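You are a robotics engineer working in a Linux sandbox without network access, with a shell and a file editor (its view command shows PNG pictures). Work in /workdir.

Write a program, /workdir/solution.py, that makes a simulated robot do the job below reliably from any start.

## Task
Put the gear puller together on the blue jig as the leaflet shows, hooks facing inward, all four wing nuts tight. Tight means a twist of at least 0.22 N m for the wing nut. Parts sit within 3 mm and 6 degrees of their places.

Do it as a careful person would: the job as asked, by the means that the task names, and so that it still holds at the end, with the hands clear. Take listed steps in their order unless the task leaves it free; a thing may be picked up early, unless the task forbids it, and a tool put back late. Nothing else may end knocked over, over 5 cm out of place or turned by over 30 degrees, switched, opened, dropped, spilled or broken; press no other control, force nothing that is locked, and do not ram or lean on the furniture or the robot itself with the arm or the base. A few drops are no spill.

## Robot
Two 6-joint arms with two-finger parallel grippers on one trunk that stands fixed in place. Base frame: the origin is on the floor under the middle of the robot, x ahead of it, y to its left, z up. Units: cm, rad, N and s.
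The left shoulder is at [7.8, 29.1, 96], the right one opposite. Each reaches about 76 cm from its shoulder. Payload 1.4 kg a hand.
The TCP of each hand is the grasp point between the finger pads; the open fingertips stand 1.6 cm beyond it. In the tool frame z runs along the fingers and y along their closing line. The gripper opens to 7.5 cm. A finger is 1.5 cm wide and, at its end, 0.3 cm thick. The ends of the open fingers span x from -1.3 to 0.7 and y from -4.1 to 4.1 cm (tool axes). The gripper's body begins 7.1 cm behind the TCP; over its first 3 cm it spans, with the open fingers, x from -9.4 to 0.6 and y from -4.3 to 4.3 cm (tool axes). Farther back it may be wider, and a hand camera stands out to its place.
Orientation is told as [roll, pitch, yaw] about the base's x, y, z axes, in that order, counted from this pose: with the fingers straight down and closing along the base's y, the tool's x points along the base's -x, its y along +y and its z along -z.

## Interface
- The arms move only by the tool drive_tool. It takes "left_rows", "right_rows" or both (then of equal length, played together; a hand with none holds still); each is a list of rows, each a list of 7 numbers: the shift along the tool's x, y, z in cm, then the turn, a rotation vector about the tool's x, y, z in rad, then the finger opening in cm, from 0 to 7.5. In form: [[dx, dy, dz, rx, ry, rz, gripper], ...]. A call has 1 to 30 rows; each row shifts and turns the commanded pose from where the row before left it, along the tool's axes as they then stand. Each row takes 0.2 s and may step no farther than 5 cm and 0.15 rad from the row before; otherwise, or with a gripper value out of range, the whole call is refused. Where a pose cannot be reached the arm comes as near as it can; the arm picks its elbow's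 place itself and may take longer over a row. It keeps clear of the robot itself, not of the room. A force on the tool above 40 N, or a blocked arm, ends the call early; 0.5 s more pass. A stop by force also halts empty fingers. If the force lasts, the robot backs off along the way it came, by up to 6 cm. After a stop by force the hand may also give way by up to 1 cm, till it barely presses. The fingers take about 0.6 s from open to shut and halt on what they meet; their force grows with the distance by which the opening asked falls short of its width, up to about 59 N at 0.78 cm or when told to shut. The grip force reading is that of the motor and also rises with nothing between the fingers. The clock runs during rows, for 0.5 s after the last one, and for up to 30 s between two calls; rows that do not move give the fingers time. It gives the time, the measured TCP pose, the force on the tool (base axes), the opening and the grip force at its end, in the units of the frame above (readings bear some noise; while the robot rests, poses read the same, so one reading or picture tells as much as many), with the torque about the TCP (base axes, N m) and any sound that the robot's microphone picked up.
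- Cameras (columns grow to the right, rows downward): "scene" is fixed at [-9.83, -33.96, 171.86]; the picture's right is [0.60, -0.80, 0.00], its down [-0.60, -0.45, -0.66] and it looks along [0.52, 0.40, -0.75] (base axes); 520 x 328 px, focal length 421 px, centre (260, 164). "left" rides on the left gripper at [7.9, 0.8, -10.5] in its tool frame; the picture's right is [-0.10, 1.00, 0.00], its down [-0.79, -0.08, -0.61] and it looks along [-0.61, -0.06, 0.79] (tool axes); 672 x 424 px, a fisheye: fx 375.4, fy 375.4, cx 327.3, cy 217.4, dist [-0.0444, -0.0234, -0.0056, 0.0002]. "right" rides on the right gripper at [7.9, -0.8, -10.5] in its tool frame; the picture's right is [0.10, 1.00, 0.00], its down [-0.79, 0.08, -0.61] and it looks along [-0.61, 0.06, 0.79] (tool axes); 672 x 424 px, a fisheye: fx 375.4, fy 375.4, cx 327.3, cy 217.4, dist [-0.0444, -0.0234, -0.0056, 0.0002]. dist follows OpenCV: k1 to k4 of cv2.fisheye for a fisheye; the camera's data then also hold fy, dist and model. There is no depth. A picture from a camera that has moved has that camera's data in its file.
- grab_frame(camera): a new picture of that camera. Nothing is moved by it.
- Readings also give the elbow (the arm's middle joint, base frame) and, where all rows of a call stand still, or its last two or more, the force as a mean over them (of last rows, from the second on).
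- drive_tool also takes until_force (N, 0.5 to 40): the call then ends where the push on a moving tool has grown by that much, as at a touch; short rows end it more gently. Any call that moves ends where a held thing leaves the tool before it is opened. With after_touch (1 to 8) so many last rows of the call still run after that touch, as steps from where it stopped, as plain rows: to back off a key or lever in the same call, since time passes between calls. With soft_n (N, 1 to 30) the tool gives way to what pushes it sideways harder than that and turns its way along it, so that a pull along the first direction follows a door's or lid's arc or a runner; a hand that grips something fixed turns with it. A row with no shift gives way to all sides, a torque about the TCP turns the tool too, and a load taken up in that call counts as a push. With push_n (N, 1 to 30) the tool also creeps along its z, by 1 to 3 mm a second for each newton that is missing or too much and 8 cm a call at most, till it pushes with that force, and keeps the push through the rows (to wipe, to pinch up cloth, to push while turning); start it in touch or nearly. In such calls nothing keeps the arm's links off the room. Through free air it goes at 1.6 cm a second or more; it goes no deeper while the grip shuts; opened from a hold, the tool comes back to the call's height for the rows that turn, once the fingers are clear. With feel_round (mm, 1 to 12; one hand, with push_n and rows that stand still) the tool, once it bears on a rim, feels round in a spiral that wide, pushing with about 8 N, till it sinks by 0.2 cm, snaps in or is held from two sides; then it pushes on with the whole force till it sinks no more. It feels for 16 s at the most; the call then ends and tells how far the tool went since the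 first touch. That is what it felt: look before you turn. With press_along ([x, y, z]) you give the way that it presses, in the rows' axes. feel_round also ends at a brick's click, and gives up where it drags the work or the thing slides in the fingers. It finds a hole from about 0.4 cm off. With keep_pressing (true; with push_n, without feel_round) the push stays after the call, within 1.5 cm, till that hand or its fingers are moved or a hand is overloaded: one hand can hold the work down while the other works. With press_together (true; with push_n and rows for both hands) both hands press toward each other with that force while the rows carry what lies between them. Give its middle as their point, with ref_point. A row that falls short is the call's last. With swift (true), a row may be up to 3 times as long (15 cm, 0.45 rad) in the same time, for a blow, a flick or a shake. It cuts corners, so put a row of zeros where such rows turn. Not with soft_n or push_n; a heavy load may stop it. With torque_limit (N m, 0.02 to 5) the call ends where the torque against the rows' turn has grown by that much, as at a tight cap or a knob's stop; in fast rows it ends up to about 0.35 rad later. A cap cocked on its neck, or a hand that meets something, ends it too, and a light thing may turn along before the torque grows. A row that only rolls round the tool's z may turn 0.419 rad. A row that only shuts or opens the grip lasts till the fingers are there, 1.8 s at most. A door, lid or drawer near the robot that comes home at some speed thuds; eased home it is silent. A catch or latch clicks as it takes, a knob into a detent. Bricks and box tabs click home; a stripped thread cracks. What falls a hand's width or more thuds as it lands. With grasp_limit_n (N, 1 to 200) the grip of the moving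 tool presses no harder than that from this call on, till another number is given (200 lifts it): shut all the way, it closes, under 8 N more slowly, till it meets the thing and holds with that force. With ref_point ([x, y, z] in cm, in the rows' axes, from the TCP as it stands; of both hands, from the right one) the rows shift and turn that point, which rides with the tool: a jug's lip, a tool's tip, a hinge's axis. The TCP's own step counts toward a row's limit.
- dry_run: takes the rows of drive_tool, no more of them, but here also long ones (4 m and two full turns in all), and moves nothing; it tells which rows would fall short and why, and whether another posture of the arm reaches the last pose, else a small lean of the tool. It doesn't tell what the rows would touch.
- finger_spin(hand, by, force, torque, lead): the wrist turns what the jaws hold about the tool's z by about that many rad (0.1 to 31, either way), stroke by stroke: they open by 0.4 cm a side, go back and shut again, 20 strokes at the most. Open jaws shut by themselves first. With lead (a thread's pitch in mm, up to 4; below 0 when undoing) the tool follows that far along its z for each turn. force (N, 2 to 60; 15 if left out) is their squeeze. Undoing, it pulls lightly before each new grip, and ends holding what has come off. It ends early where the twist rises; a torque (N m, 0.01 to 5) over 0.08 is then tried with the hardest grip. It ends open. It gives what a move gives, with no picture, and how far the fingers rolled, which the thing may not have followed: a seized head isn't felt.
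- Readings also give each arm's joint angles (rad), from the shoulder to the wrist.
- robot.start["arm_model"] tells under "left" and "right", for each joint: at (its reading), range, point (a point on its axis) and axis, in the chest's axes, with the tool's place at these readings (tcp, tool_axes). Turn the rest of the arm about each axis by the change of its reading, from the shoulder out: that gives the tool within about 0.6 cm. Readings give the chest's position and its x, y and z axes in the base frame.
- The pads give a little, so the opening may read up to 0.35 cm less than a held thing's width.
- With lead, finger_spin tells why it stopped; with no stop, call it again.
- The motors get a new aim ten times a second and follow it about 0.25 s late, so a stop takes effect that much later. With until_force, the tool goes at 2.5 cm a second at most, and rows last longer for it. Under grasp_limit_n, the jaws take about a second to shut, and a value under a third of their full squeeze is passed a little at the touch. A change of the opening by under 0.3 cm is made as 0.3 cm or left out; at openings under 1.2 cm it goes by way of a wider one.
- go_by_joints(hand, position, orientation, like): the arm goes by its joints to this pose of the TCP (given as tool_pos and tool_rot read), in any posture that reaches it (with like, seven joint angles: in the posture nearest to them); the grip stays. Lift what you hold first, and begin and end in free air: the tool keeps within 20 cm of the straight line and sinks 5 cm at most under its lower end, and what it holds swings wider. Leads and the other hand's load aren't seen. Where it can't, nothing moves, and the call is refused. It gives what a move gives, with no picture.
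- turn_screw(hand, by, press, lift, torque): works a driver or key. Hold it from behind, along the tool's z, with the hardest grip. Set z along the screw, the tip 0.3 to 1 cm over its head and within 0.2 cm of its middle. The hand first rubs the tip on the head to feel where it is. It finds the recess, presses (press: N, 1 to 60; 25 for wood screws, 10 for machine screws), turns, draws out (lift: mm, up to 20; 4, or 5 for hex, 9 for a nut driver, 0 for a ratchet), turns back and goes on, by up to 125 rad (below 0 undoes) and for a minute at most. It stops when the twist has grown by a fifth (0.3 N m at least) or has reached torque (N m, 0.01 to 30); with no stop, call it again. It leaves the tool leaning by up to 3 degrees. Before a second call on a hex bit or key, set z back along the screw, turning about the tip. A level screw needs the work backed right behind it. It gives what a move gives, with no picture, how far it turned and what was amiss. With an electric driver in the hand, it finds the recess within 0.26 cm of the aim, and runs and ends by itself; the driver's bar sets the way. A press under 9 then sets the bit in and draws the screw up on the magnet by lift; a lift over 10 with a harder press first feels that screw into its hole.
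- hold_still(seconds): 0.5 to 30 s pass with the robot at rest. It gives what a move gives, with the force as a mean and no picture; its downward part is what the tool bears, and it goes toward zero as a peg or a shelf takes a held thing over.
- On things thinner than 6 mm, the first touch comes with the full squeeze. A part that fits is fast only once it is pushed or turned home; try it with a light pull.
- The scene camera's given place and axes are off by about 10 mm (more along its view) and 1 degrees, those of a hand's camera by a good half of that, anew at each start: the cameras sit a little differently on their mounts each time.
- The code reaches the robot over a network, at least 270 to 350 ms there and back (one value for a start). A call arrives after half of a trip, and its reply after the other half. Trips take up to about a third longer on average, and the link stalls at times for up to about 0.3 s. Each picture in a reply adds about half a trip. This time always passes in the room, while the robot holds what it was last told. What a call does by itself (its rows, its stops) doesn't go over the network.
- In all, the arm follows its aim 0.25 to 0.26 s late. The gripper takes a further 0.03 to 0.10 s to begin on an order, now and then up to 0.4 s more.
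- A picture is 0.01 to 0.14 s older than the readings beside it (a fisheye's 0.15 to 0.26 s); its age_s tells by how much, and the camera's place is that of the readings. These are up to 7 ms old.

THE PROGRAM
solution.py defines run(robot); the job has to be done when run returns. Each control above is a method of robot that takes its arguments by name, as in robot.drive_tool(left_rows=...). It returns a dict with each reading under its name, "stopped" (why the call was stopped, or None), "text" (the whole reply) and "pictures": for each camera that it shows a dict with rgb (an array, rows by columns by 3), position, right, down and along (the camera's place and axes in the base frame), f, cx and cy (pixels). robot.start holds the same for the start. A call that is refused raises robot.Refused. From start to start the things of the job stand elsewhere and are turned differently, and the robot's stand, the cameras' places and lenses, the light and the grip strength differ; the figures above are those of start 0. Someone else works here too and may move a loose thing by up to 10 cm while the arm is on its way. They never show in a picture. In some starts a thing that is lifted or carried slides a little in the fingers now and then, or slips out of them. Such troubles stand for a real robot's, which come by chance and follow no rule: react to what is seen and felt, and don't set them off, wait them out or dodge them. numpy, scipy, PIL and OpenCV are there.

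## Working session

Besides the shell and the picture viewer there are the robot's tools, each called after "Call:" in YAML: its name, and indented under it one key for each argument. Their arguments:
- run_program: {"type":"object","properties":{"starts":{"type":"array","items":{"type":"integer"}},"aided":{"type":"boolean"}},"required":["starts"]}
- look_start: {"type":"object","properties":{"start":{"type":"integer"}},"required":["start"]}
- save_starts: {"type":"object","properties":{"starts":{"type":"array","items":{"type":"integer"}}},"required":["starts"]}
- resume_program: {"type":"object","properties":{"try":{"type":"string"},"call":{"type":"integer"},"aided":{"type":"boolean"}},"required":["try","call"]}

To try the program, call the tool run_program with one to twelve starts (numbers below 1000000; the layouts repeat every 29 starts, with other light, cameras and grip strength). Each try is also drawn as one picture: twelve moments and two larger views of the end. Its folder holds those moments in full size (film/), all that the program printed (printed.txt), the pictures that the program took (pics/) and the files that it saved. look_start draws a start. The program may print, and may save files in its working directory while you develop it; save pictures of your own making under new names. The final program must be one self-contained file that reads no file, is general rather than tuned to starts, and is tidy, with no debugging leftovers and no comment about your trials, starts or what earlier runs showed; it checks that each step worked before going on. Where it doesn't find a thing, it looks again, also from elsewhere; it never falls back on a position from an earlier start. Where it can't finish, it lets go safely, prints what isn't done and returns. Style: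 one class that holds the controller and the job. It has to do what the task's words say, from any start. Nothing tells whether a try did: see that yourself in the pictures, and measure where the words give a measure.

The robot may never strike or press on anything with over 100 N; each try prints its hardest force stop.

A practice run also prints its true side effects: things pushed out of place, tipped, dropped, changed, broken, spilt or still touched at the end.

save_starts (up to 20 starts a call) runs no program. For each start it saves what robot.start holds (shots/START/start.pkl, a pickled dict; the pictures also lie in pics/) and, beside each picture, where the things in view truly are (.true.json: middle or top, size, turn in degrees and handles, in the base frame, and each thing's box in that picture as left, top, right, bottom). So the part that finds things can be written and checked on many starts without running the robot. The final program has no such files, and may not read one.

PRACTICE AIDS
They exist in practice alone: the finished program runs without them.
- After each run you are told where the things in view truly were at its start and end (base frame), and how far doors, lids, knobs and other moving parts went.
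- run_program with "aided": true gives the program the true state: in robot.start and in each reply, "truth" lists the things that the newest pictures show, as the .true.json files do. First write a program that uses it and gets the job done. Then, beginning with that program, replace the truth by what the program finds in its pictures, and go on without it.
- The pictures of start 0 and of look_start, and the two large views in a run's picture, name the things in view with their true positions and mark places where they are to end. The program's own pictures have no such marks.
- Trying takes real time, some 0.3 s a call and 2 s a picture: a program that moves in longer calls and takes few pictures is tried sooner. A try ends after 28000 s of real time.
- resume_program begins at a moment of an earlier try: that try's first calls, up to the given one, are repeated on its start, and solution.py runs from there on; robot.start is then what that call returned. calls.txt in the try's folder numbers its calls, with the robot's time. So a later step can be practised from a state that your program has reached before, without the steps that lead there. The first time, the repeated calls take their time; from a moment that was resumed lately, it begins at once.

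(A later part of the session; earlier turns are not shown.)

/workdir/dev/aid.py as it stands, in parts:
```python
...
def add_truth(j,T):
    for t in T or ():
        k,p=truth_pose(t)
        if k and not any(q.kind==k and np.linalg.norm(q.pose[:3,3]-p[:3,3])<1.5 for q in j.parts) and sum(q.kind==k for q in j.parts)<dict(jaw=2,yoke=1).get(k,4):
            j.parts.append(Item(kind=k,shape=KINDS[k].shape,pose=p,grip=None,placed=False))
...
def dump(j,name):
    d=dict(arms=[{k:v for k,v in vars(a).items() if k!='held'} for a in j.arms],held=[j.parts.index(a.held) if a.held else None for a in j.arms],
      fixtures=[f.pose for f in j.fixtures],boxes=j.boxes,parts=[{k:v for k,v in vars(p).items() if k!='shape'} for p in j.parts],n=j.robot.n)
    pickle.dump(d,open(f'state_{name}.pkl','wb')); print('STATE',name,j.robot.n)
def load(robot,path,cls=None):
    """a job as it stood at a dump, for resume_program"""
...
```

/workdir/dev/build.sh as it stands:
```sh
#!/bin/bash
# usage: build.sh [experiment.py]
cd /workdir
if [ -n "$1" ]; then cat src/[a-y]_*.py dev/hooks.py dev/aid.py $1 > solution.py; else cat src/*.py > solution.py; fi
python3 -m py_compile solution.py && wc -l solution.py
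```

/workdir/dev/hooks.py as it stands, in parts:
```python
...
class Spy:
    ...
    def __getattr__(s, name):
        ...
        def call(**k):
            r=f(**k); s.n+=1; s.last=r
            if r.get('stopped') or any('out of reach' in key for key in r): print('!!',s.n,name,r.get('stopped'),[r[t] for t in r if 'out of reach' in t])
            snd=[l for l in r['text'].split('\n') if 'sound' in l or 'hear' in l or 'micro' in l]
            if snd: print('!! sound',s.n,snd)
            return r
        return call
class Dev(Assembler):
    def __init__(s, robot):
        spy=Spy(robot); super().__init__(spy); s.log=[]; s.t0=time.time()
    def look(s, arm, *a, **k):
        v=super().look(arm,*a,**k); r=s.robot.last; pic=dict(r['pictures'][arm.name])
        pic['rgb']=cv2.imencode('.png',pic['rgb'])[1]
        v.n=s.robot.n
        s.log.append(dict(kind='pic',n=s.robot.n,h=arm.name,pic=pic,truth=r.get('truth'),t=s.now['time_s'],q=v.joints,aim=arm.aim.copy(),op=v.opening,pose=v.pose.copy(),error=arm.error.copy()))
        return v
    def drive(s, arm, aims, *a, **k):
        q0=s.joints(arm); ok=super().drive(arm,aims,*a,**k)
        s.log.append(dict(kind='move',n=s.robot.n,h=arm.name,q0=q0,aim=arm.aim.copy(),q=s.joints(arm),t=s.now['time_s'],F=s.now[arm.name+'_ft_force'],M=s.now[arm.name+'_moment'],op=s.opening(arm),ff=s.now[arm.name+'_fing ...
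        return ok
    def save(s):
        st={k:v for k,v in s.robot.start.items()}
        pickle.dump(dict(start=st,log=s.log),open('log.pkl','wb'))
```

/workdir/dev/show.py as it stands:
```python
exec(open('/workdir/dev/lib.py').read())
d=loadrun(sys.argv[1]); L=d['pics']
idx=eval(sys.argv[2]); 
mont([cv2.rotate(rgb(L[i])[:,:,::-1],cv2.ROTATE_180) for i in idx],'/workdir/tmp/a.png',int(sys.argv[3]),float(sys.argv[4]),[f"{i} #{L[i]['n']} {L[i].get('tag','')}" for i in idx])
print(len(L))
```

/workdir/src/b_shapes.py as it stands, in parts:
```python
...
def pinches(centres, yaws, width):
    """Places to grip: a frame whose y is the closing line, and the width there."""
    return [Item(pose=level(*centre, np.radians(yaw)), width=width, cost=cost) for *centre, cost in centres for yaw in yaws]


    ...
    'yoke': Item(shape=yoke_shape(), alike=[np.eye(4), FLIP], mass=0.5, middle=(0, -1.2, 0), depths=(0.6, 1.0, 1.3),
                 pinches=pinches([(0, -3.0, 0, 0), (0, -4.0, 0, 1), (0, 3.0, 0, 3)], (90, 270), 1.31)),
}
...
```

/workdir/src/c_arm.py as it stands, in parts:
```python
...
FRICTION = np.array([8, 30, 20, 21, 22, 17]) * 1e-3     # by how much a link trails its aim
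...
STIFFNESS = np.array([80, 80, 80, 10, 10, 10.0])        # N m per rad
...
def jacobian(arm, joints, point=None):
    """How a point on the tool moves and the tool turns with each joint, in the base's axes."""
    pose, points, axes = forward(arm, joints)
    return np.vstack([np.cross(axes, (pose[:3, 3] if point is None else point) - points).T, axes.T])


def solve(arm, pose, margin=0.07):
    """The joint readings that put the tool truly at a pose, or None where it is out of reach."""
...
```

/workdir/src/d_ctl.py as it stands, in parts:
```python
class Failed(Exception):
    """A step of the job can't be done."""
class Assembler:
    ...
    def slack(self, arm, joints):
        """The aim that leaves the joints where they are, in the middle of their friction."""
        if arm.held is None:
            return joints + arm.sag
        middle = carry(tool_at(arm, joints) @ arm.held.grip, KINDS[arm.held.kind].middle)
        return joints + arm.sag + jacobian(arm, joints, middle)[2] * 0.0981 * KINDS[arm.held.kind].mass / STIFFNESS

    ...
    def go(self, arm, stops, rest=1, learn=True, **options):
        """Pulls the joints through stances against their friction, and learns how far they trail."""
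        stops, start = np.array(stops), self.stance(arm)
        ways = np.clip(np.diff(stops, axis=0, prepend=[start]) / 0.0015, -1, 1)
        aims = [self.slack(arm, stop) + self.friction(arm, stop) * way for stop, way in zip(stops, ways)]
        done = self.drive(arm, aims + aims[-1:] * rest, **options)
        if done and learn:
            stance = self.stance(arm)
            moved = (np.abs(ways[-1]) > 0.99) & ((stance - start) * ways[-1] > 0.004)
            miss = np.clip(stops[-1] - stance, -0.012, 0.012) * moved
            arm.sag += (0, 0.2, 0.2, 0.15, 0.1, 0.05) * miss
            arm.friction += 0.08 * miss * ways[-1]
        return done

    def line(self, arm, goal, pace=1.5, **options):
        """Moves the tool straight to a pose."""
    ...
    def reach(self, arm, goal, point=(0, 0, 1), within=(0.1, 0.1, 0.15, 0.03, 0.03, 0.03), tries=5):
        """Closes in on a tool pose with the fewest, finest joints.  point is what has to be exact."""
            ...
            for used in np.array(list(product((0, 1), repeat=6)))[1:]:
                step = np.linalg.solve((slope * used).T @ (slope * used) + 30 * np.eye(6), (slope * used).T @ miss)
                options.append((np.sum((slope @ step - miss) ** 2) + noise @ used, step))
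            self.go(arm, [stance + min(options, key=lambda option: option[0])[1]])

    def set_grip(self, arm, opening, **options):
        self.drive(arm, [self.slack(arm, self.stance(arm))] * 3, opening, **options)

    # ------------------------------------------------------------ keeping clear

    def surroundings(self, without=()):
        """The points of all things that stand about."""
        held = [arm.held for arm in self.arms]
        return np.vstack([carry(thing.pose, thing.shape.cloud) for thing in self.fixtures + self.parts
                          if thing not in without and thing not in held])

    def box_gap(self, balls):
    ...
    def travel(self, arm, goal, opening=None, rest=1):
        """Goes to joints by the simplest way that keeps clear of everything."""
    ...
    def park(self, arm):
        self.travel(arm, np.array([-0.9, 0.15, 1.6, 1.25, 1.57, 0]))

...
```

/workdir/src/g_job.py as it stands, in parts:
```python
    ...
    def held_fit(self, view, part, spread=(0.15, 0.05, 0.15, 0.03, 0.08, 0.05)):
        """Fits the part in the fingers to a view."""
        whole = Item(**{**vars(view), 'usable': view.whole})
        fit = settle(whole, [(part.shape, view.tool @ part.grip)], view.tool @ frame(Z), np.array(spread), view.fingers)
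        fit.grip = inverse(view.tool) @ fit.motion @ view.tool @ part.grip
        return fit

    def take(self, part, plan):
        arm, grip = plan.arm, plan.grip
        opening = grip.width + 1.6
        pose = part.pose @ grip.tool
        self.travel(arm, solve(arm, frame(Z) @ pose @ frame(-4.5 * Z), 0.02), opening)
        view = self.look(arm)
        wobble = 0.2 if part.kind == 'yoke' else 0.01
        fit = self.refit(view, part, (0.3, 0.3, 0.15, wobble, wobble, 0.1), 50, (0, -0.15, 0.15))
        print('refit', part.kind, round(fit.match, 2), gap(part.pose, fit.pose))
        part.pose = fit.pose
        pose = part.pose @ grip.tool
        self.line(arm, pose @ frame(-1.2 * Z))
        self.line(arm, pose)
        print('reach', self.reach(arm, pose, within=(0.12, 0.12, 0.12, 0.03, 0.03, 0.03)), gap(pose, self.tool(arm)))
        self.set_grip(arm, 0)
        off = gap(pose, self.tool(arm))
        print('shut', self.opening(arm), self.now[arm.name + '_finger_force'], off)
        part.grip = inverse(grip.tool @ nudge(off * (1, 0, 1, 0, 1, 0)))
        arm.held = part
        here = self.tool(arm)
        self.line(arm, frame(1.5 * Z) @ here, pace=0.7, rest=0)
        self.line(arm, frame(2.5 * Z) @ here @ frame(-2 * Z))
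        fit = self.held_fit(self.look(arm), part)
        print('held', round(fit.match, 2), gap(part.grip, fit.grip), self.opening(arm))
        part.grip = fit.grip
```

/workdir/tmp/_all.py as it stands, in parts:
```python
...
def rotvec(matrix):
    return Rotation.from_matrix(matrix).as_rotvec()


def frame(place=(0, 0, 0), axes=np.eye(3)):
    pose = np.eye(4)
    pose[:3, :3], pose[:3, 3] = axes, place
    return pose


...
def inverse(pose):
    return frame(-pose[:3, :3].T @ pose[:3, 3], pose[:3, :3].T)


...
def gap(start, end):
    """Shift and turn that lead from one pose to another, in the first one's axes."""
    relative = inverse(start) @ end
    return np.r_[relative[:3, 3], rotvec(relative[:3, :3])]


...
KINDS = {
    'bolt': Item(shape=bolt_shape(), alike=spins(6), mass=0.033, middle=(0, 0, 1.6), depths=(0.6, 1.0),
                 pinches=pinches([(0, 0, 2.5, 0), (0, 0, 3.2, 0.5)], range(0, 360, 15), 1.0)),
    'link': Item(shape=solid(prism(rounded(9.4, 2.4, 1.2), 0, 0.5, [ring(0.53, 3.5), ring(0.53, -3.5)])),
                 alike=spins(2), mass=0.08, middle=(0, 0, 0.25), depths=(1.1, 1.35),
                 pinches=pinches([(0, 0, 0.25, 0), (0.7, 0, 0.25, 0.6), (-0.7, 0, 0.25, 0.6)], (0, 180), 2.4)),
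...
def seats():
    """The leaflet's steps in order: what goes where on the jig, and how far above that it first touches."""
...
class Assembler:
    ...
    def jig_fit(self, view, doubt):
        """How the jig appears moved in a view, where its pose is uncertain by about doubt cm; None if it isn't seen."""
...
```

```bash
cd /workdir; cat runs/012_start22/printed.txt | cut -c1-200
```

```text
hover held 0.67 jig 0.87 dgrip [  0.0   0.0  -0.1] [ -0.0   0.1   0.2] fix [  0.1   0.1   0.2] rel [ -0.3   0.7   8.1   0.6   0.1   0.5]
0 want [  0.3   0.8] tap [  0.2  -0.3   0.5   0.3   0.2   0.1]
1 want [  0.3  -1.3] tap [ -1.1  -0.6   5.1  -0.0   0.3   0.3] wig20 [ -0.1  -2.3   5.3   0.1   0.5  -0.5]
2 want [  0.9   0.4] tap [ -0.4   0.3   0.7   0.4   0.5   0.2]
3 want [ -0.5   0.6] tap [ -2.2  -1.4   5.2   0.1   0.8  -0.3] wig10 [ -2.0  -2.1   5.3   0.1   0.9  -0.4]
4 want [  0.4   0.3] tap [ -0.6  -0.3   4.6   0.4   0.5   0.1] wig20 [  0.6  -0.2   0.8   0.6   0.7  -0.5]
5 want [  0.0   0.5] tap [ -0.3  -0.5   4.5   0.2   0.6   0.1] wig35 [  0.2  -0.0   0.7   0.3   0.8  -0.5]
6 want [ -0.7  -0.2] tap [ -1.9  -2.8   5.4  -0.1   0.7  -0.1] wig10 [ -1.5  -2.6   5.3  -0.0   0.8  -0.4]
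7 want [ -0.5   0.6] tap [ -1.3   1.2   4.5   0.6   0.6   0.2] wig20 [ -0.1  -0.2   0.7   0.6   0.8  -0.5]
again held 0.67 jig 0.87 dgrip [  0.1   0.3  -0.0] [  0.5  -0.1   0.0] fix [ -0.1   0.3   0.9] rel [  1.0  -2.8   9.8   0.1   0.5  -0.2]
8 want [  0.0  -0.3] tap [  0.2  -1.7   4.0   0.6   1.0   0.3] wig35 [  0.2   0.2  -0.1   0.8   1.1  -0.3]
9 want [ -0.8  -0.3] tap [ -0.4   0.9   0.4   0.0   0.5  -0.0]
10 want [  0.0  -0.3] tap [ -1.1  -1.4   4.7  -0.3   0.3  -0.1] wig20 [ -0.5  -2.2   4.8  -0.2   0.4  -0.4]
11 want [  1.3   1.0] tap [  0.3  -0.1   0.8  -0.1   0.5  -0.2]
again held 0.70 jig 0.88 dgrip [ -0.1   0.0  -0.1] [ -0.0   0.2   0.2] fix [ -0.7  -0.5   0.8] rel [ -2.3  -2.3   8.6  -0.1   0.2  -0.0]
12 want [ -2.7  -1.9] tap [ -2.3  -2.6   4.9   0.0   0.5  -0.1] wig10 [ -2.9  -1.9   5.0   0.1   0.5  -0.5]
13 want [ -0.2  -0.4] tap [ -0.1  -0.9   5.0  -0.1   0.0  -0.1] wig20 [  0.0  -1.3   4.6  -0.0   0.2  -0.2]
14 want [  0.2   0.2] tap [  0.1   1.5   1.3   0.2   0.1   0.0]
15 want [  2.1  -1.1] tap [  0.1  -1.1   4.6  -0.3   0.3   0.1] wig10 [  0.6   0.7  -0.0  -0.1   0.4  -0.7]
again held 0.66 jig 0.88 dgrip [ -0.0  -0.0   0.0] [ -0.1   0.2   0.1] fix [ -0.6  -0.2   0.6] rel [  0.9   0.6   9.4  -0.3  -0.1  -0.1]
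16 want [ -0.4   2.0] tap [  0.9  -0.1   0.4  -0.4   0.3  -0.2]
17 want [  0.6   0.7] tap [ -0.0   0.4   3.5  -0.3   0.2   0.3] wig35 [  1.0   0.4   0.1  -0.2   0.4  -0.5]
18 want [ -0.5  -1.6] tap [  0.2  -2.5   4.9  -0.2   0.2   0.0] wig10 [ -0.5  -2.3   4.7  -0.1   0.4  -0.3]
19 want [  0.2   0.1] tap [  1.1  -0.2   1.8   0.1   0.2  -0.2]
again held 0.67 jig 0.88 dgrip [ -0.1  -0.0  -0.0] [ -0.0   0.2  -0.1] fix [  0.2   0.7   1.6] rel [ -1.8  -2.8   8.5  -0.4   0.2  -0.2]
20 want [ -1.2  -0.7] tap [ -2.9  -3.0   3.6  -0.4   0.5   0.2] wig35 [ -2.2  -3.5   3.7  -0.3   0.6  -0.4]
21 want [ -0.1  -0.9] tap [ -0.1  -1.0   0.9  -0.2   0.4  -0.1]
22 want [ -0.1   0.1] tap [  0.7  -2.0   3.2  -0.0   0.1  -0.2] wig20 [  0.7  -1.1  -0.8   0.1   0.3  -0.6]
23 want [  0.0  -0.5] tap [  0.7  -1.3   0.2  -0.2   0.4  -0.0]
again held 0.61 jig 0.87 dgrip [  0.1  -0.0  -0.0] [ -0.0  -0.1  -0.0] fix [ -0.3   0.1   0.3] rel [  1.2   1.1  10.9   0.1   0.1  -0.0]
24 want [  0.6   0.9] tap [  0.5  -0.3   2.7  -0.2   0.4  -0.0]
25 want [  0.3  -0.8] tap [  0.0  -2.0   5.0   0.0   0.1  -0.1] wig20 [  0.4  -2.4   5.0   0.0   0.2  -0.4]
26 want [  0.7  -0.5] tap [  0.0   0.5   0.3   0.4   0.2   0.3]
27 want [  0.9  -1.1] tap [  0.8  -0.1   1.1   0.1   0.2   0.1]
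again held 0.65 jig 0.87 dgrip [  0.0   0.0  -0.1] [  0.1   0.1   0.0] fix [ -0.8  -0.1   0.2] rel [  0.6  -0.1  10.0   0.0   0.1   0.2]
28 want [  0.9  -0.0] tap [  1.3  -0.1   1.0  -0.0   0.3   0.1]
29 want [ -1.2  -0.3] tap [ -1.1  -3.1   5.2  -0.0   0.3  -0.1] wig35 [ -1.3  -2.9   5.2   0.2   0.5  -0.4]
30 want [  0.1   0.3] tap [ -1.6  -0.6   5.5   0.6   0.6   0.2] wig10 [ -1.5  -0.8   5.3   0.7   0.6  -0.1]
31 want [ -1.0  -1.1] tap [ -0.8  -1.0   5.4   0.7   0.6  -0.2] wig20 [ -1.1  -1.1   5.5   0.7   0.7  -0.1]
32 want [  0.2  -0.5] tap [  1.4  -0.5   0.6   0.8   0.4  -0.1]
33 want [  0.2   0.8] tap [  1.1  -2.3   5.2   0.2   0.4  -0.1] wig10 [  0.6  -2.3   5.3   0.2   0.5  -0.4]
34 want [ -1.6   0.3] tap [ -1.3   0.5   5.1   0.8   1.0   0.2] wig20 [ -1.6   0.3   5.3   0.9   1.1  -0.2]
35 want [  1.2  -0.3] tap [  1.2   0.1   1.2   0.8   0.7   0.2]
again held 0.63 jig 0.86 dgrip [  0.2  -0.0  -0.0] [  0.0  -0.2  -0.2] fix [ -0.7   0.7   0.3] rel [ -0.0  -1.6   8.9   0.1   0.1  -0.4]
36 want [ -0.8   0.8] tap [  1.4  -0.8   0.1   0.4   0.3  -0.2]
37 want [  0.3   0.9] tap [  2.1  -1.5   1.1   0.1   0.5  -0.3]
38 want [ -0.3  -1.5] tap [  0.9  -3.0   4.8   0.1   0.1  -0.3] wig35 [  0.7  -3.4   4.9   0.1   0.3  -0.3]
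39 want [ -0.1  -0.4] tap [  2.2  -1.3   2.0   0.4   0.2  -0.3]
```

```bash
cd /workdir; cat > src/h_place.py <<'E'

    # ------------------------------------------------------------ placing

    def miss(self, arm, goal):
        """How far the held part is from a pose: shift and turn in the base's axes."""
        pose = self.tool(arm) @ arm.held.grip
        return np.r_[pose[:3, 3] - goal[:3, 3], rotvec(pose[:3, :3] @ goal[:3, :3].T)]

    def bearing(self, arm, joints, point, push):
        """The aim at which a point on the tool bears down with a force, but for friction."""
        return self.slack(arm, joints) - jacobian(arm, joints, point)[2] * push / 100 / STIFFNESS

    def tap(self, arm, pose, push=3.0, lift=0.25):
        """Lifts the held part a little, aims it with the wrist and lowers it onto a pose with the shoulder."""
        stance, shoulder, used = self.stance(arm), np.eye(6)[1], [1, 3, 4, 5]
        slope = jacobian(arm, stance, pose[:3, 3])
        step = np.zeros(6)
        step[used] = np.linalg.solve(slope[[0, 1, 2, 5]][:, used], -self.miss(arm, pose)[[0, 1, 2, 5]])
        friction, rest = self.friction(arm, stance), self.slack(arm, stance + step)
        pull = friction * np.clip(step / 0.002, -1, 1) * (0, 0, 0, 1, 1, 1)
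        raised = rest + shoulder * (lift / slope[2, 1] - friction[1])
        down = self.bearing(arm, stance + step, pose[:3, 3], push) + shoulder * friction[1]
        self.drive(arm, [raised - step * (1 - shoulder)] * 2 + [raised + pull] * 2
                   + [(rest + shoulder * friction[1] + down + pull) / 2, down, down])

    def shake(self, arm, count, width=0.02):
        """Offsets of the aim that circle the wrist just beyond its friction, and end in the middle."""
        angles = np.arange(count) * np.pi / 3
        ways = np.c_[np.zeros((count, 3)), np.cos(angles), np.sin(angles), np.sin(0.75 * angles)]
        return np.vstack([ways * (arm.friction + width), np.zeros(6)])

    def sink(self, arm, depth, push=4.0, width=0.015):
        """Slides the held part straight down, shaking it so that it doesn't jam."""
        tool, stance = self.tool(arm), self.stance(arm)
        count = int(np.clip(depth / 0.25, 6, 18))
        stops = [solve(arm, frame(-Z * depth * min((k + 1) / (count - 2), 1)) @ tool, 0.0) for k in range(count + 1)]
        if any(stop is None for stop in stops):
            raise Failed('a pose is out of reach')
        point = (tool @ arm.held.grip)[:3, 3]
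        pull = self.friction(arm, stance) * np.sign(stops[-1] - stance) * (0, 1, 1, 0, 0, 0)
        self.drive(arm, [self.bearing(arm, stop, point, push) + pull for stop in stops] + self.shake(arm, count, width))

    def sight(self, arm, seat):
        """Looks at the held part and the jig together; gives the seat's pose as this view has it."""
        view, part = self.look(arm), arm.held
        held, jig = self.held_fit(view, part, (0.08, 0.04, 0.08, 0.02, 0.04, 0.04)), self.jig_fit(view, 0.2)
        self.note('sight', held.match, jig and jig.match, gap(part.grip, held.grip), jig and (jig.motion @ seat - seat)[:3, 3])
        part.grip = held.grip
        return jig.motion @ seat if jig else seat

    def insert(self, arm, seat, drop):
        """Finds the hole by tapping, and slides the held part home."""
        part, chance = arm.held, np.random.default_rng(0)
        self.travel(arm, solve(arm, frame(Z * (drop + 3)) @ seat @ inverse(part.grip), 0.02))
        goal = seat
        for attempt in range(24):
            if attempt % 4 == 0:
                self.line(arm, frame(Z * (drop + 0.8)) @ goal @ inverse(part.grip))
                goal = self.sight(arm, seat)
                self.reach(arm, frame(Z * (drop + 0.35)) @ goal @ inverse(part.grip), part.grip[:3, 3], (0.15, 0.15, 0.2, 0.015, 0.015, 0.02), 3)
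                self.note('aimed', self.miss(arm, goal))
            self.tap(arm, frame(np.r_[chance.normal(0, min(0.015 * attempt, 0.12), 2), drop]) @ goal)
            self.note('tap', self.miss(arm, goal))
            if self.miss(arm, goal)[2] > drop - 0.35:
                self.drive(arm, arm.aim + self.shake(arm, 9))
                self.note('shaken', self.miss(arm, goal))
            if self.miss(arm, goal)[2] < drop - 0.35:
                for _ in range(3):
                    self.sink(arm, max(self.miss(arm, goal)[2], 0))
                    self.note('sunk', self.miss(arm, goal))
                    if self.miss(arm, goal)[2] < 0.2:
                        return True
                return False
        return False

    def release(self, arm, opening):
        part, arm.held = arm.held, None
        part.pose = self.tool(arm) @ part.grip
        self.set_grip(arm, opening)
        self.line(arm, frame(Z * 3) @ self.tool(arm), learn=False)
E
python3 - <<'E'
p='/workdir/dev/hooks.py'; s=open(p).read()
s=s.replace("class Dev(Assembler):","""import builtins,sys,traceback
def say(*a):
    with open('log.txt','a') as f: builtins.print(*a,file=f)
def fmt(x):
    if isinstance(x,np.ndarray) and x.shape==(6,): return '[%5.1f %5.1f %5.1f |%5.1f %5.1f %5.1f]'%(*x[:3]*10,*np.degrees(x[3:]))
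    if isinstance(x,np.ndarray) and x.shape==(3,): return '[%5.1f %5.1f %5.1f]'%(*x*10,)
    if isinstance(x,float): return '%.2f'%x
    return str(x)
class Dev(Assembler):
    def note(s,*a):
        say(s.robot.n,*map(fmt,a))
        if s.log and s.log[-1]['kind']=='pic' and 'tag' not in s.log[-1]: s.log[-1]['tag']=a[0]""").replace("print('!!","say('!!")
open(p,'w').write(s)
p='/workdir/dev/aid.py'; s=open(p).read()
s=s.replace("print('STATE'","say('STATE'"); open(p,'w').write(s)
p='/workdir/src/g_job.py'; s=open(p).read()
s=s.replace("print(","self.note("); open(p,'w').write(s)
E
cat > dev/e6.py <<'E'
def step(j,k,last):
    seat=j.seats[k]; S=j.jig.pose@seat.pose
    cands=[p for p in j.parts if p.kind==seat.kind and not p.placed]
    if seat.kind=='jaw': cands=[p for p in cands if p.pose[2,2]*S[2,2]>0]
    if seat.kind=='washer': cands=cands[:1]
    plans=[(j.plan(p,[S@m for m in KINDS[seat.kind].alike[::3 if seat.kind=='washer' else 1]],seat.drop),p) for p in cands]
    plans=[x for x in plans if x[0]]
    if not plans: say('no plan',k); return None
    plan,part=min(plans,key=lambda x:x[0].cost); arm=plan.arm
    if last is not None and last is not arm: j.park(last)
    say('===',k,seat.kind,arm.name,fmt(plan.cost),'tilt',fmt(np.degrees(np.arcsin(-(plan.goal@plan.grip.tool)[2,0]))),'release',plan.release,'t',j.now['time_s'])
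    j.take(part,plan); dump(j,f'h{k}')
    ok=j.insert(arm,plan.goal,seat.drop)
    if not ok: say('FAILED'); return None
    j.release(arm,plan.grip.width+0.9); part.placed=True; part.pose=plan.goal
    j.look(arm); j.note('after'); add_truth(j,j.robot.last.get('truth')); dump(j,f'p{k}')
    return arm
def run(robot):
    j=load(robot,'/workdir/runs/010_start22/state_cal.pkl')
    for a in j.arms: a.friction=FRICTION.copy(); a.sag=np.array([0,-4,-5,0,0,0])*1e-3
    try:
        last=None
        for k in range(7):
            last=step(j,k,last)
            if last is None: break
    except Exception: say(traceback.format_exc())
    finally: j.save()
E
python3 - <<'E'
p='/workdir/dev/aid.py'; s=open(p).read()
s=s.replace("if k and not any(q.kind==k","if k and k=='nut' and not any(q.kind==k") if False else s
open(p,'w').write(s)
E
dev/build.sh dev/e6.py
```

```text
1157 solution.py
```

Call:
resume_program:
  try: "010_start22"
  call: 37
  aided: true

```text
start 22: the program ran to its end; ended at 387 s after 167 calls; force stops 0; side effects: none; picture: runs/013_start22/film.png
truly, at the start (base frame, cm): puller yoke middle [54.0, 40.2, 76.6], turned 84.0 degrees; puller jaw middle [28.5, 31.0, 75.5], turned 177.0 degrees; puller jaw middle [51.4, 6.0, 75.6], turned 75.0 degrees; link bolt middle [54.3, -2.1, 76.0], turned 137.0 degrees; puller link middle [48.4, -28.3, 75.9], turned 0.0 degrees; brass washer middle [32.8, -28.3, 75.8], turned -90.0 degrees; link bolt middle [45.3, -22.7, 76.0], turned -176.0 degrees; puller link middle [48.4, -34.1, 75.9], turned 0.0 degrees; brass washer middle [32.8, -34.1, 75.8], turned -90.0 degrees; link bolt middle [25.3, -21.8, 76.0], turned 66.0 degrees; puller link middle [48.4, -39.9, 75.9], turned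 0.0 degrees; brass washer middle [32.8, -39.9, 75.8], turned -90.0 degrees; link bolt middle [29.2, -51.9, 76.0], turned 13.0 degrees; puller link middle [48.4, -45.7, 75.9], turned 0.0 degrees; brass washer middle [32.8, -45.7, 75.8], turned -90.0 degrees; wing nut middle [22.2, -44.9, 75.1], turned 51.0 degrees
truly, at the end (base frame, cm): puller yoke middle [54.2, 40.1, 76.6], turned 84.0 degrees; puller jaw middle [51.4, 6.0, 75.6], turned 75.0 degrees; link bolt middle [34.2, -4.9, 77.6], turned -180.0 degrees; puller link middle [47.9, -2.0, 76.5], turned -57.0 degrees; brass washer middle [32.8, -28.3, 75.8], turned -90.0 degrees; link bolt middle [49.8, -4.9, 77.6], turned -180.0 degrees; puller link middle [36.0, -2.0, 76.5], turned 58.0 degrees; brass washer middle [32.8, -34.1, 75.8], turned -90.0 degrees; link bolt middle [38.0, 1.0, 77.6], turned 60.0 degrees; puller link middle [48.4, -39.9, 75.9], turned 0.0 degrees; brass washer middle [32.8, -39.9, 75.8], turned -90.0 degrees; link bolt middle [46.0, 1.0, 77.6], turned 120.0 degrees; puller link middle [48.4, -45.7, 75.9], turned 0.0 degrees; brass washer middle [32.8, -45.7, 75.8], turned -90.0 degrees; wing nut middle [22.2, -44.9, 75.1], turned 51.0 degrees; wing nut middle [38.4, -39.7, 76.0], turned -43.0 degrees
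```

```bash
cd /workdir; cat runs/013_start22/log.txt | cut -c1-200
```

```text
=== 0 bolt right 0.04 tilt 10.00 release 0.0 t 79.5
39 refit bolt 0.76 [-16.8  -6.1  -0.8 | -0.2  -0.1  -0.6]
46 reach 1.25 [ -0.4   1.1   1.6 | -0.3  -0.2  -0.4]
47 shut 0.84 52.00 [ -1.3  -0.2   1.6 | -0.2  -0.2  -0.2]
50 held 0.68 [  0.8  -0.7   0.2 | -0.5  -0.6  -0.7] 0.84
STATE h0 50
53 sight 0.57 0.90 [ -0.1   0.5  -0.1 |  0.9   0.2   0.1] [ -0.2  -0.3   0.6]
55 aimed [  1.3   0.9   8.7 | -0.7   0.4   0.1]
56 tap [ -0.7   1.1   4.1 | -1.0   0.7   0.3]
57 shaken [  0.3   1.1   0.1 | -1.1   0.7   0.7]
58 sunk [  0.4   1.1  -0.6 | -1.0   0.8   0.4]
61 after
STATE p0 61
=== 1 bolt right 0.04 tilt 10.00 release 0.0 t 122.9
63 refit bolt 0.65 [  4.8  15.2  -0.1 |  0.0   0.0  -6.2]
65 reach 0.70 [  0.0   0.6  -0.9 |  0.0   0.2  -0.2]
66 shut 0.84 52.50 [ -0.3   1.3  -0.6 |  0.0   0.1  -0.2]
69 held 0.60 [ -0.1  -0.7  -0.0 | -1.1   0.6   0.7] 0.84
STATE h1 69
72 sight 0.69 0.85 [ -0.2   0.1  -0.0 |  0.2   0.2   0.7] [  0.2   0.1   1.1]
73 aimed [  0.0   0.5  11.4 | -0.2  -0.3   0.4]
74 tap [  1.3  -1.0   1.5 | -0.5  -0.2  -0.1]
75 sunk [  0.7  -0.1  -0.7 | -0.5  -0.1  -0.2]
78 after
STATE p1 78
=== 2 bolt right 0.03 tilt 5.00 release 0.0 t 153.2
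80 refit bolt 0.69 [ -9.5   1.4  -0.3 | -0.0  -0.2  -5.8]
82 reach 0.42 [ -0.2   0.2  -0.5 |  0.0  -0.2  -0.0]
83 shut 0.84 52.00 [  0.0  -0.8  -0.3 |  0.1  -0.3   0.2]
86 held 0.67 [  1.2   0.5   0.7 |  0.5  -1.2   0.6] 0.84
STATE h2 86
89 sight 0.70 0.87 [  0.0   0.0   0.0 | -0.1   0.0   0.4] [ -0.5   0.0   0.4]
90 aimed [ -0.4  -1.2   9.6 | -0.1   0.3  -0.1]
91 tap [ -0.3   0.6   1.6 | -0.0   0.3   0.0]
92 sunk [  0.1  -0.1   0.2 | -0.1   0.4  -0.2]
95 after
STATE p2 95
=== 3 bolt right 0.57 tilt 20.00 release 0.0 t 181.6
97 refit bolt 0.68 [-18.4   9.2  -0.0 | -0.1  -0.0  -6.3]
100 reach 0.85 [  1.1   0.4   0.2 |  0.5   0.1  -0.5]
101 shut 0.84 51.70 [  0.3  -0.3   0.1 |  0.6   0.0  -0.4]
104 held 0.68 [ -0.1  -0.8   0.7 | -0.8  -0.2  -0.1] 0.84
STATE h3 104
107 sight 0.54 0.90 [  0.1   0.0  -0.1 |  0.1   0.0   0.5] [ -0.4   0.6  -0.3]
108 aimed [  1.5  -0.6  10.5 |  0.4  -0.0  -0.3]
109 tap [  0.3   0.2   5.0 |  0.4   0.4  -0.2]
110 shaken [  1.8   0.3   3.8 |  0.5   0.2   0.6]
111 tap [  0.8  -0.3   5.1 |  0.5   0.4   0.1]
112 shaken [  1.7  -0.3   4.8 |  0.5   0.3   0.3]
113 tap [ -0.7  -0.1   5.6 |  0.5   0.7   0.1]
114 shaken [ -0.9   0.1   5.6 |  0.6   0.7   0.7]
115 tap [  1.1   0.5   4.9 |  0.7   0.5   0.1]
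116 shaken [  1.9   0.5   4.0 |  0.6   0.3   0.5]
118 sight 0.57 0.89 [ -0.1  -0.1   0.0 | -0.2   0.2   0.2] [  0.1   0.6  -0.3]
121 aimed [  2.2  -1.5  11.2 |  0.4   0.0  -0.4]
122 tap [ -1.1   0.6   5.4 |  0.5   0.7   0.3]
123 shaken [ -1.0   0.5   5.4 |  0.5   0.8   0.7]
124 tap [ -0.5  -0.0   5.5 |  0.5   0.7  -0.0]
125 shaken [  0.6   0.1   4.5 |  0.5   0.5   0.3]
126 tap [ -2.1  -1.6   5.4 |  0.3   1.2  -0.1]
127 shaken [ -2.7  -0.4   5.4 |  0.3   1.1   0.6]
128 tap [ -1.0  -1.6   5.5 |  0.4   1.1  -0.1]
129 shaken [ -1.0  -1.6   5.5 |  0.3   1.0   0.2]
131 sight 0.58 0.89 [  0.1   0.1   0.0 |  0.3  -0.1   0.4] [  0.6   0.6  -0.2]
133 aimed [  0.3  -0.4  10.8 | -0.1   0.6  -0.1]
134 tap [ -0.9  -0.3   5.1 | -0.3   0.9   0.0]
135 shaken [ -0.3  -1.1   5.2 | -0.4   0.9   0.3]
136 tap [  0.2   0.4   4.1 |  0.1   1.0  -0.1]
137 shaken [  0.3   1.0   1.8 | -0.1   0.9   0.5]
138 sunk [  0.0   1.0  -0.4 |  0.0   1.1  -0.0]
141 after
STATE p3 141
=== 4 link right 0.23 tilt 5.00 release 0.0 t 272.9
143 refit link 0.87 [ -5.4 -17.4   0.3 |  0.0  -0.1  -2.4]
145 reach 0.30 [ -0.1  -0.3  -0.4 |  0.1   0.0   0.1]
146 shut 2.33 52.00 [ -0.3  -0.6  -0.2 |  0.1  -0.0   0.0]
149 held 0.89 [ -0.1   0.5   0.3 |  0.1  -0.1  -0.0] 2.33
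STATE h4 149
152 sight 0.87 0.88 [ -0.0  -0.0  -0.0 |  0.1   0.0   0.0] [  0.5  -0.5   0.1]
154 aimed [ -0.8  -0.1  36.1 | -0.3   0.2  -0.5]
155 tap [ -4.8  -1.7  22.5 | -0.9   1.5  -0.3]
156 sunk [ -1.6  -0.6   0.3 | -0.8   0.8  -0.4]
159 after
STATE p4 159
=== 5 link right 0.01 tilt 5.00 release 0.0 t 302.9
161 refit link 0.88 [ -8.1 -16.9   0.6 | -0.0  -0.1  -2.7]
164 reach 0.84 [ -0.9   1.1   0.0 |  0.5  -0.2  -0.1]
165 shut 2.33 52.50 [ -1.0  -0.2   0.1 |  0.6  -0.2   0.0]
168 held 0.90 [  0.2   0.5  -0.1 |  0.2  -0.0  -0.3] 2.33
STATE h5 168
171 sight 0.91 0.84 [ -0.0   0.0   0.0 |  0.0   0.1   0.0] [ -0.7  -0.4   0.1]
172 aimed [  1.1   0.2  37.9 | -0.4  -0.1   0.1]
173 tap [ -0.1  -0.5  30.3 | -0.9   0.4   0.1]
174 shaken [ -0.2  -2.7  29.0 | -1.4   0.6   0.8]
175 sunk [ -0.2  -0.9   0.3 | -0.9   0.7   0.5]
178 after
STATE p5 178
=== 6 yoke left 0.09 tilt 10.00 release 0.0 t 344.1
181 refit yoke 0.78 [-11.1 -21.6   0.7 | -3.9   0.1  -2.5]
188 reach 16.14 [  4.6   1.5 -20.5 |  0.3   1.6  -0.4]
189 shut 2.82 44.70 [  5.0   2.1 -21.3 |  0.3   1.5  -0.6]
!! 190 drive_tool stopped in row 2 (left hand): the held thing left the tool; the commanded pose is now the measured one []
193 held 0.09 [  0.0  -0.2  -1.2 | -2.6  -0.5   0.1] 0.00
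STATE h6 193
196 sight 0.11 0.86 [ -1.2   0.1   0.5 |  1.0   2.6  -0.6] [ -1.0   1.3   0.1]
199 aimed [  4.4   0.0  39.7 | -0.6  -0.8   0.3]
200 tap [  1.0   3.6  23.3 |  0.6   0.9   0.0]
201 sunk [ -3.3   8.1  -8.4 |  1.7   1.9  -0.7]
204 after
STATE p6 204
```

```bash
cd /workdir; python3 dev/show.py 013_start22 "[i for i,e in enumerate(L) if e['n'] in (152,159,178,181,193,204)]" 3 0.8
```

```text
30
```

View /workdir/tmp/a.png

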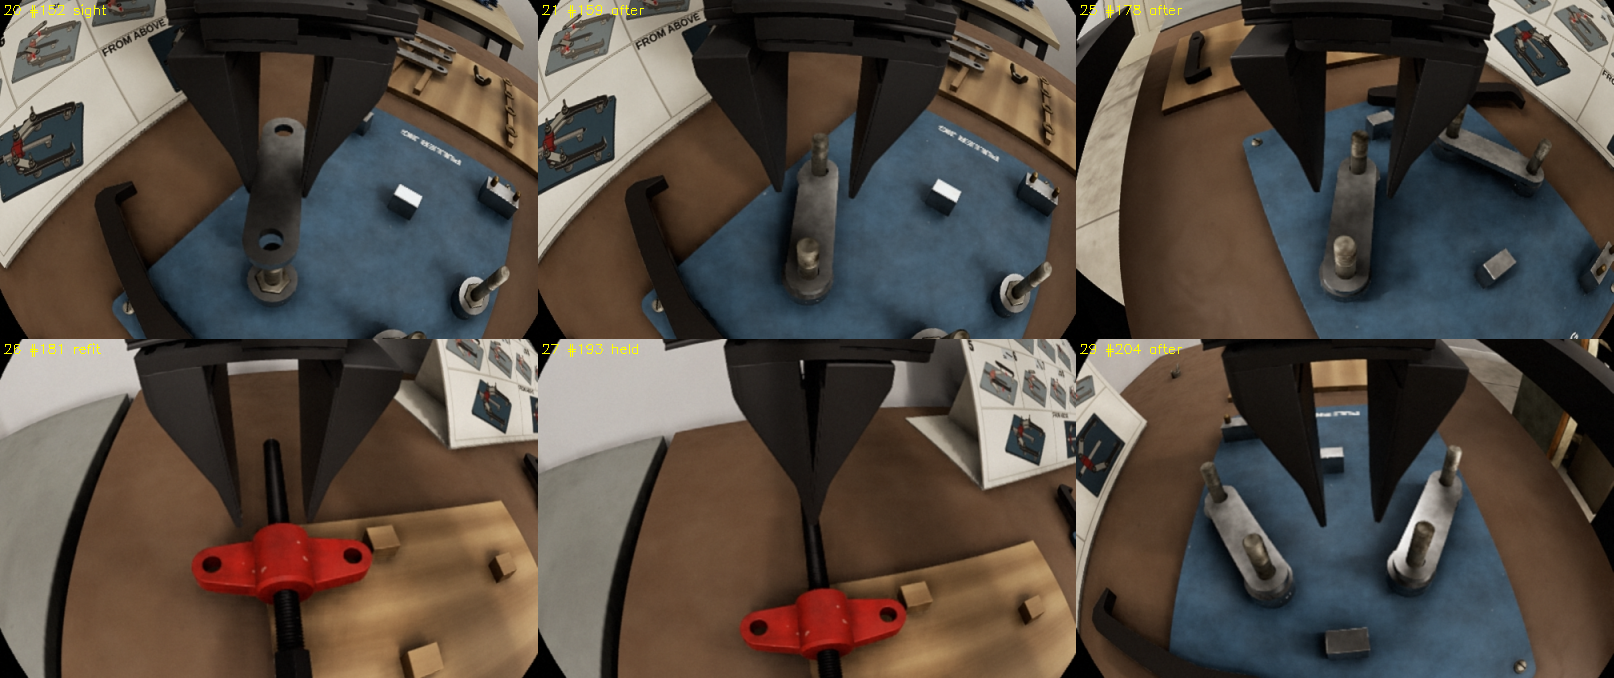

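```bash
cd /workdir; python3 - <<'E'
p='/workdir/src/b_shapes.py'; s=open(p).read()
s=s.replace("pinches([(0, -3.0, 0, 0), (0, -4.0, 0, 1), (0, 3.0, 0, 3)]","pinches([(0, -3.5, 0, 0), (0, -4.5, 0, 1.5), (0, 3.3, 0, 3)]")
open(p,'w').write(s)
p='/workdir/src/d_ctl.py'; s=open(p).read()
s=s.replace("""        if done and learn:
            stance = self.stance(arm)
""","""        stance = self.stance(arm)
        if done and learn and np.abs(stops[-1] - stance).max() < 0.025:
""")
open(p,'w').write(s)
p='/workdir/src/g_job.py'; s=open(p).read()
s=s.replace("""        self.line(arm, pose @ frame(-1.2 * Z))
""","""        self.line(arm, pose @ frame(-3 * Z))
        self.reach(arm, pose @ frame(-3 * Z), within=(0.15, 0.15, 0.4, 0.03, 0.03, 0.03), tries=2)
""")
open(p,'w').write(s)
p='/workdir/dev/e6.py'; s=open(p).read()
s=s[:s.index('def run(')]
open('/workdir/dev/steps.py','w').write(s)
E
cat dev/steps.py - > dev/e6.py <<'E'
def run(robot):
    j=load(robot,'/workdir/runs/013_start22/state_p5.pkl')
    try:
        last=j.arms[1]
        for k in range(6,15):
            last=step(j,k,last)
            if last is None: break
    except Exception: say(traceback.format_exc())
    finally: j.save()
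E
dev/build.sh dev/e6.py
```

```text
1157 solution.py
```

Call:
resume_program:
  try: "013_start22"
  call: 178
  aided: true

```text
start 22: the program ran to its end; ended at 571 s after 129 calls; force stops 0; side effects: pu washer0 is still touched; pu bolt3 is still touched; picture: runs/014_start22/film.png
truly, at the start (base frame, cm): puller yoke middle [54.0, 40.2, 76.6], turned 84.0 degrees; puller jaw middle [28.5, 31.0, 75.5], turned 177.0 degrees; puller jaw middle [51.4, 6.0, 75.6], turned 75.0 degrees; link bolt middle [54.3, -2.1, 76.0], turned 137.0 degrees; puller link middle [48.4, -28.3, 75.9], turned 0.0 degrees; brass washer middle [32.8, -28.3, 75.8], turned -90.0 degrees; link bolt middle [45.3, -22.7, 76.0], turned -176.0 degrees; puller link middle [48.4, -34.1, 75.9], turned 0.0 degrees; brass washer middle [32.8, -34.1, 75.8], turned -90.0 degrees; link bolt middle [25.3, -21.8, 76.0], turned 66.0 degrees; puller link middle [48.4, -39.9, 75.9], turned 0.0 degrees; brass washer middle [32.8, -39.9, 75.8], turned -90.0 degrees; link bolt middle [29.2, -51.9, 76.0], turned 13.0 degrees; puller link middle [48.4, -45.7, 75.9], turned 0.0 degrees; brass washer middle [32.8, -45.7, 75.8], turned -90.0 degrees; wing nut middle [22.2, -44.9, 75.1], turned 51.0 degrees
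truly, at the end (base frame, cm): puller yoke middle [42.0, -2.0, 77.4], turned 0.0 degrees; puller jaw middle [34.8, -9.7, 77.4], turned -178.0 degrees; puller jaw middle [49.2, -9.7, 77.4], turned -2.0 degrees; link bolt middle [34.2, -4.9, 77.6], turned -180.0 degrees; puller link middle [47.9, -1.9, 76.5], turned -57.0 degrees; brass washer middle [45.9, 0.0, 79.5], turned -45.0 degrees; link bolt middle [49.8, -4.9, 77.6], turned 180.0 degrees; puller link middle [36.0, -2.0, 76.5], turned 58.0 degrees; brass washer middle [32.7, -34.1, 75.8], turned -90.0 degrees; link bolt middle [38.0, 1.0, 77.6], turned 60.0 degrees; puller link middle [47.9, -2.0, 78.2], turned -57.0 degrees; brass washer middle [32.8, -39.9, 75.8], turned -90.0 degrees; link bolt middle [46.0, 1.0, 77.6], turned 120.0 degrees; puller link middle [36.0, -2.0, 78.2], turned 57.0 degrees; brass washer middle [32.8, -45.7, 75.8], turned -90.0 degrees; wing nut middle [22.2, -44.9, 75.1], turned 52.0 degrees
```

```bash
cd /workdir; cat runs/014_start22/log.txt | cut -c1-200
```

```text
=== 6 yoke left 0.09 tilt 10.00 release 0.0 t 344.1
181 refit yoke 0.77 [-11.9 -22.0   0.7 | -4.0   0.0  -2.5]
186 reach 0.84 [ -0.9   0.7  -0.2 |  0.2  -0.5  -0.4]
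187 shut 1.36 52.40 [ -1.0   0.5  -0.7 |  0.1  -0.5  -0.3]
190 held 0.72 [ -0.5  -0.1  -0.8 | -0.2  -0.3  -0.2] 1.36
STATE h6 190
193 sight 0.71 0.86 [ -0.1   0.0   0.1 |  0.1   0.1   0.1] [ -0.3   0.7   0.6]
196 aimed [  1.0  -1.8  35.4 |  0.1  -0.3   0.2]
197 tap [ -0.5   0.5  23.4 |  1.0   0.6  -0.0]
198 sunk [ -0.6  -0.5   0.9 |  0.7   0.7  -0.2]
201 after
STATE p6 201
=== 7 jaw left 5.04 tilt 40.00 release 0.0 t 382.3
203 refit jaw 0.72 [-13.2 -13.7  -0.8 | -0.0   0.1  -2.2]
210 reach 1.25 [ -0.7  -0.8  -1.4 | -0.5  -0.2   0.3]
211 shut 1.92 52.20 [ -1.0   0.3  -1.2 | -0.6  -0.2   0.3]
214 held 0.70 [ -0.3  -0.7   0.3 |  0.9   0.2  -0.1] 1.92
STATE h7 214
217 sight 0.69 0.77 [  0.0   0.3   0.3 |  0.4   0.2  -0.1] [  1.3  -1.1   1.2]
218 aimed [ -0.6  -1.4  31.5 |  0.2  -0.1  -0.2]
219 tap [ -2.5   3.6  18.0 |  1.8   0.8   0.2]
220 sunk [ -1.6   1.8   0.8 |  0.8   1.0   0.1]
223 after
STATE p7 223
=== 8 jaw left 0.20 tilt 10.00 release 0.0 t 421.3
225 refit jaw 0.83 [-18.6  -4.5  -1.4 | -0.6  -0.6   2.7]
232 reach 3.09 [  0.5  -3.7   1.2 |  0.5   0.1  -0.5]
233 shut 1.77 51.20 [ -1.1  -1.0   1.3 |  0.0   0.1  -0.0]
236 held 0.71 [  0.4  -1.2   2.4 |  0.3   0.5   0.1] 1.77
STATE h8 236
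239 sight 0.74 0.79 [ -0.0  -0.0   0.1 |  0.0  -0.0   0.1] [ -0.6   0.7   0.0]
242 aimed [  0.6  -0.6  31.2 |  0.3  -0.0   0.0]
243 tap [ -0.6   0.6  22.0 |  1.0   0.4  -0.0]
244 sunk [  0.4  -0.4   1.4 |  0.8   0.5   0.2]
247 after
STATE p8 247
=== 9 link right 0.47 tilt 5.00 release 0.8 t 467.7
250 refit link 0.90 [-11.4 -18.0   0.3 |  0.0  -0.0  -2.6]
252 reach 0.91 [  0.5   1.1   0.2 |  0.1   0.2  -0.0]
253 shut 2.33 52.20 [  0.4   0.5   0.3 |  0.1   0.1   0.0]
256 held 0.89 [  0.9   0.5   0.2 |  0.1  -0.1   0.2] 2.33
STATE h9 256
259 sight 0.86 0.83 [ -0.1   0.0   0.1 | -0.0   0.0   0.1] [  0.9   0.0   1.9]
260 aimed [ -0.1  -0.0  20.2 | -0.0  -0.1   0.1]
261 tap [ -0.8  -1.8  10.3 | -0.4   0.7  -0.1]
262 sunk [ -1.2  -0.9  -1.3 | -0.4   0.9  -0.3]
265 after
STATE p9 265
=== 10 link right 0.25 tilt 5.00 release 0.8 t 495.4
267 refit link 0.89 [-12.7 -17.2   0.9 |  0.0  -0.1  -2.7]
270 reach 0.68 [ -0.2   0.3  -0.8 |  0.1   0.2  -0.2]
271 shut 2.33 52.10 [ -0.3  -0.9  -0.0 |  0.0  -0.0   0.1]
274 held 0.89 [ -0.5   0.5  -0.3 |  0.1  -0.0   0.0] 2.33
STATE h10 274
277 sight 0.90 0.83 [ -0.1   0.0   0.1 |  0.0   0.0   0.0] [ -0.7  -0.4   0.6]
280 aimed [  0.4   0.5  22.2 |  0.3  -0.3  -0.1]
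281 tap [ -0.4  -1.0  11.6 | -0.3   0.4  -0.0]
282 sunk [ -0.3  -1.5   2.0 | -0.1   0.5  -0.0]
285 after
STATE p10 285
=== 11 washer right 1.74 tilt -0.00 release 0.4 t 529.1
287 refit washer 0.70 [ 10.9  -8.3  -0.1 |  0.0  -0.0   8.5]
293 reach 0.82 [  0.2  -0.8   0.8 |  0.7   0.2   0.7]
294 shut 0.19 51.80 [  1.5 -12.3  -5.0 |  3.5   0.4   1.1]
297 held 0.16 [ -0.8   0.3   0.2 |  0.3   1.0  -0.2] 0.19
STATE h11 297
300 sight 0.24 0.82 [ -0.4  -0.0   0.2 | -0.0   0.3   0.0] [  0.3  -0.9   0.5]
303 aimed [ -1.7  -4.0  16.7 | -0.8   0.6  -0.1]
304 tap [ -5.5  -5.3   6.5 | -1.6   1.6  -0.0]
305 sunk [ -5.4  -5.8   5.7 | -1.6   1.5  -0.2]
306 sunk [ -5.6  -5.9   5.8 | -1.7   1.3  -0.6]
307 sunk [ -5.5  -5.7   5.6 | -1.8   0.8  -0.8]
FAILED
```

```bash
cd /workdir; python3 dev/show.py 014_start22 "[i for i,e in enumerate(L) if e['n'] in (201,247,285,287,297,300)]" 3 0.8
```

```text
23
```

View /workdir/tmp/a.png

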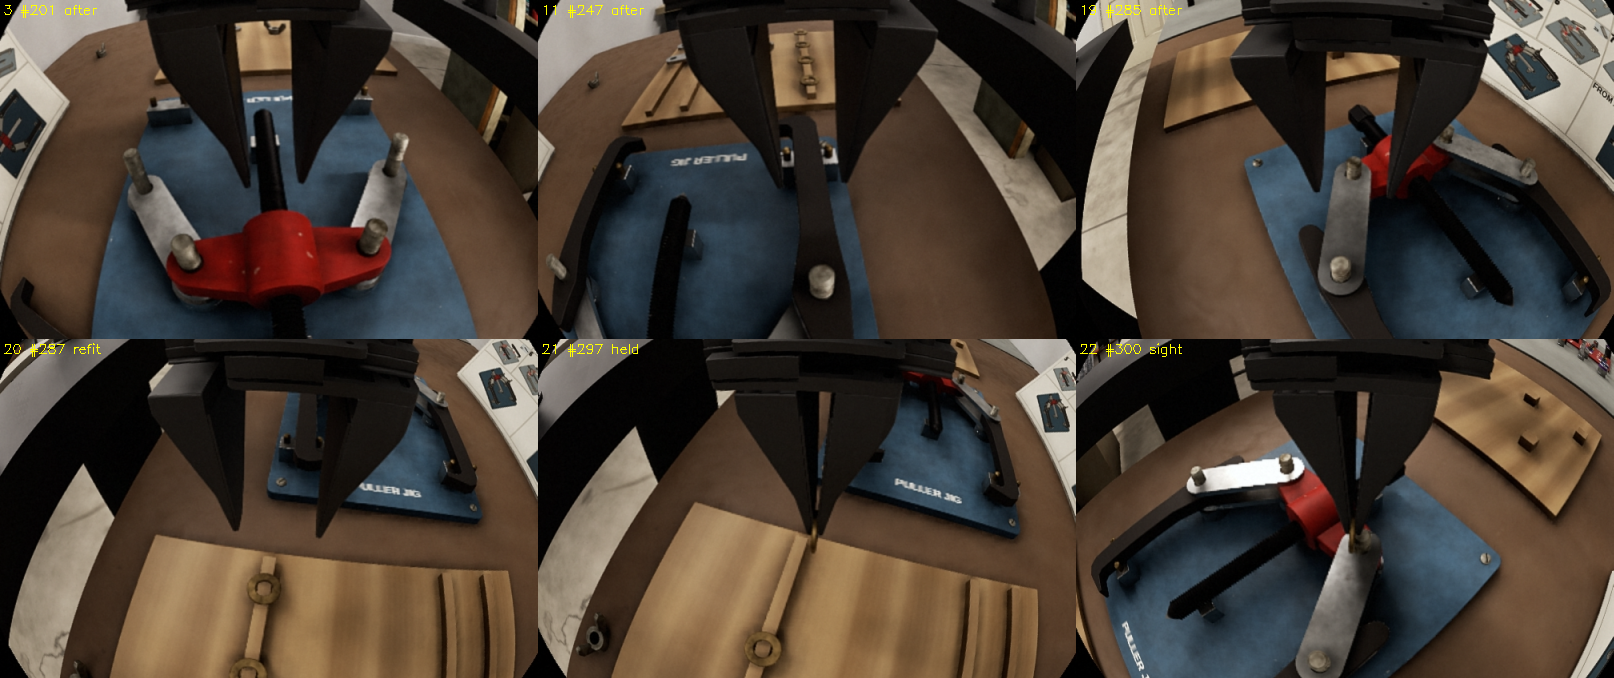

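```bash
cd /workdir; python3 - <<'E'
p='/workdir/src/d_ctl.py'; s=open(p).read()
a=s.index('    def set_grip'); b=s.index('    # ------------------------------------------------------------ keeping clear')
s=s[:a]+'''    def set_grip(self, arm, opening, force=200):
        self.drive(arm, [self.slack(arm, self.stance(arm))] * 3, [arm.grip, opening, opening], grasp_limit_n=force)

'''+s[b:]
open(p,'w').write(s)
p='/workdir/src/g_job.py'; s=open(p).read()
s=s.replace("self.set_grip(arm, 0)","self.set_grip(arm, 0, self.squeeze if part.kind == 'washer' else 200)")
open(p,'w').write(s)
E
cat dev/steps.py - > dev/e6.py <<'E'
def run(robot):
    j=load(robot,'/workdir/runs/014_start22/state_p10.pkl')
    try:
        last=j.arms[1]
        for k in range(11,15):
            j.squeeze=(6,10,4,15)[k-11]
            last=step(j,k,last)
            if last is None: break
    except Exception: say(traceback.format_exc())
    finally: j.save()
E
dev/build.sh dev/e6.py
```

```text
1158 solution.py
```

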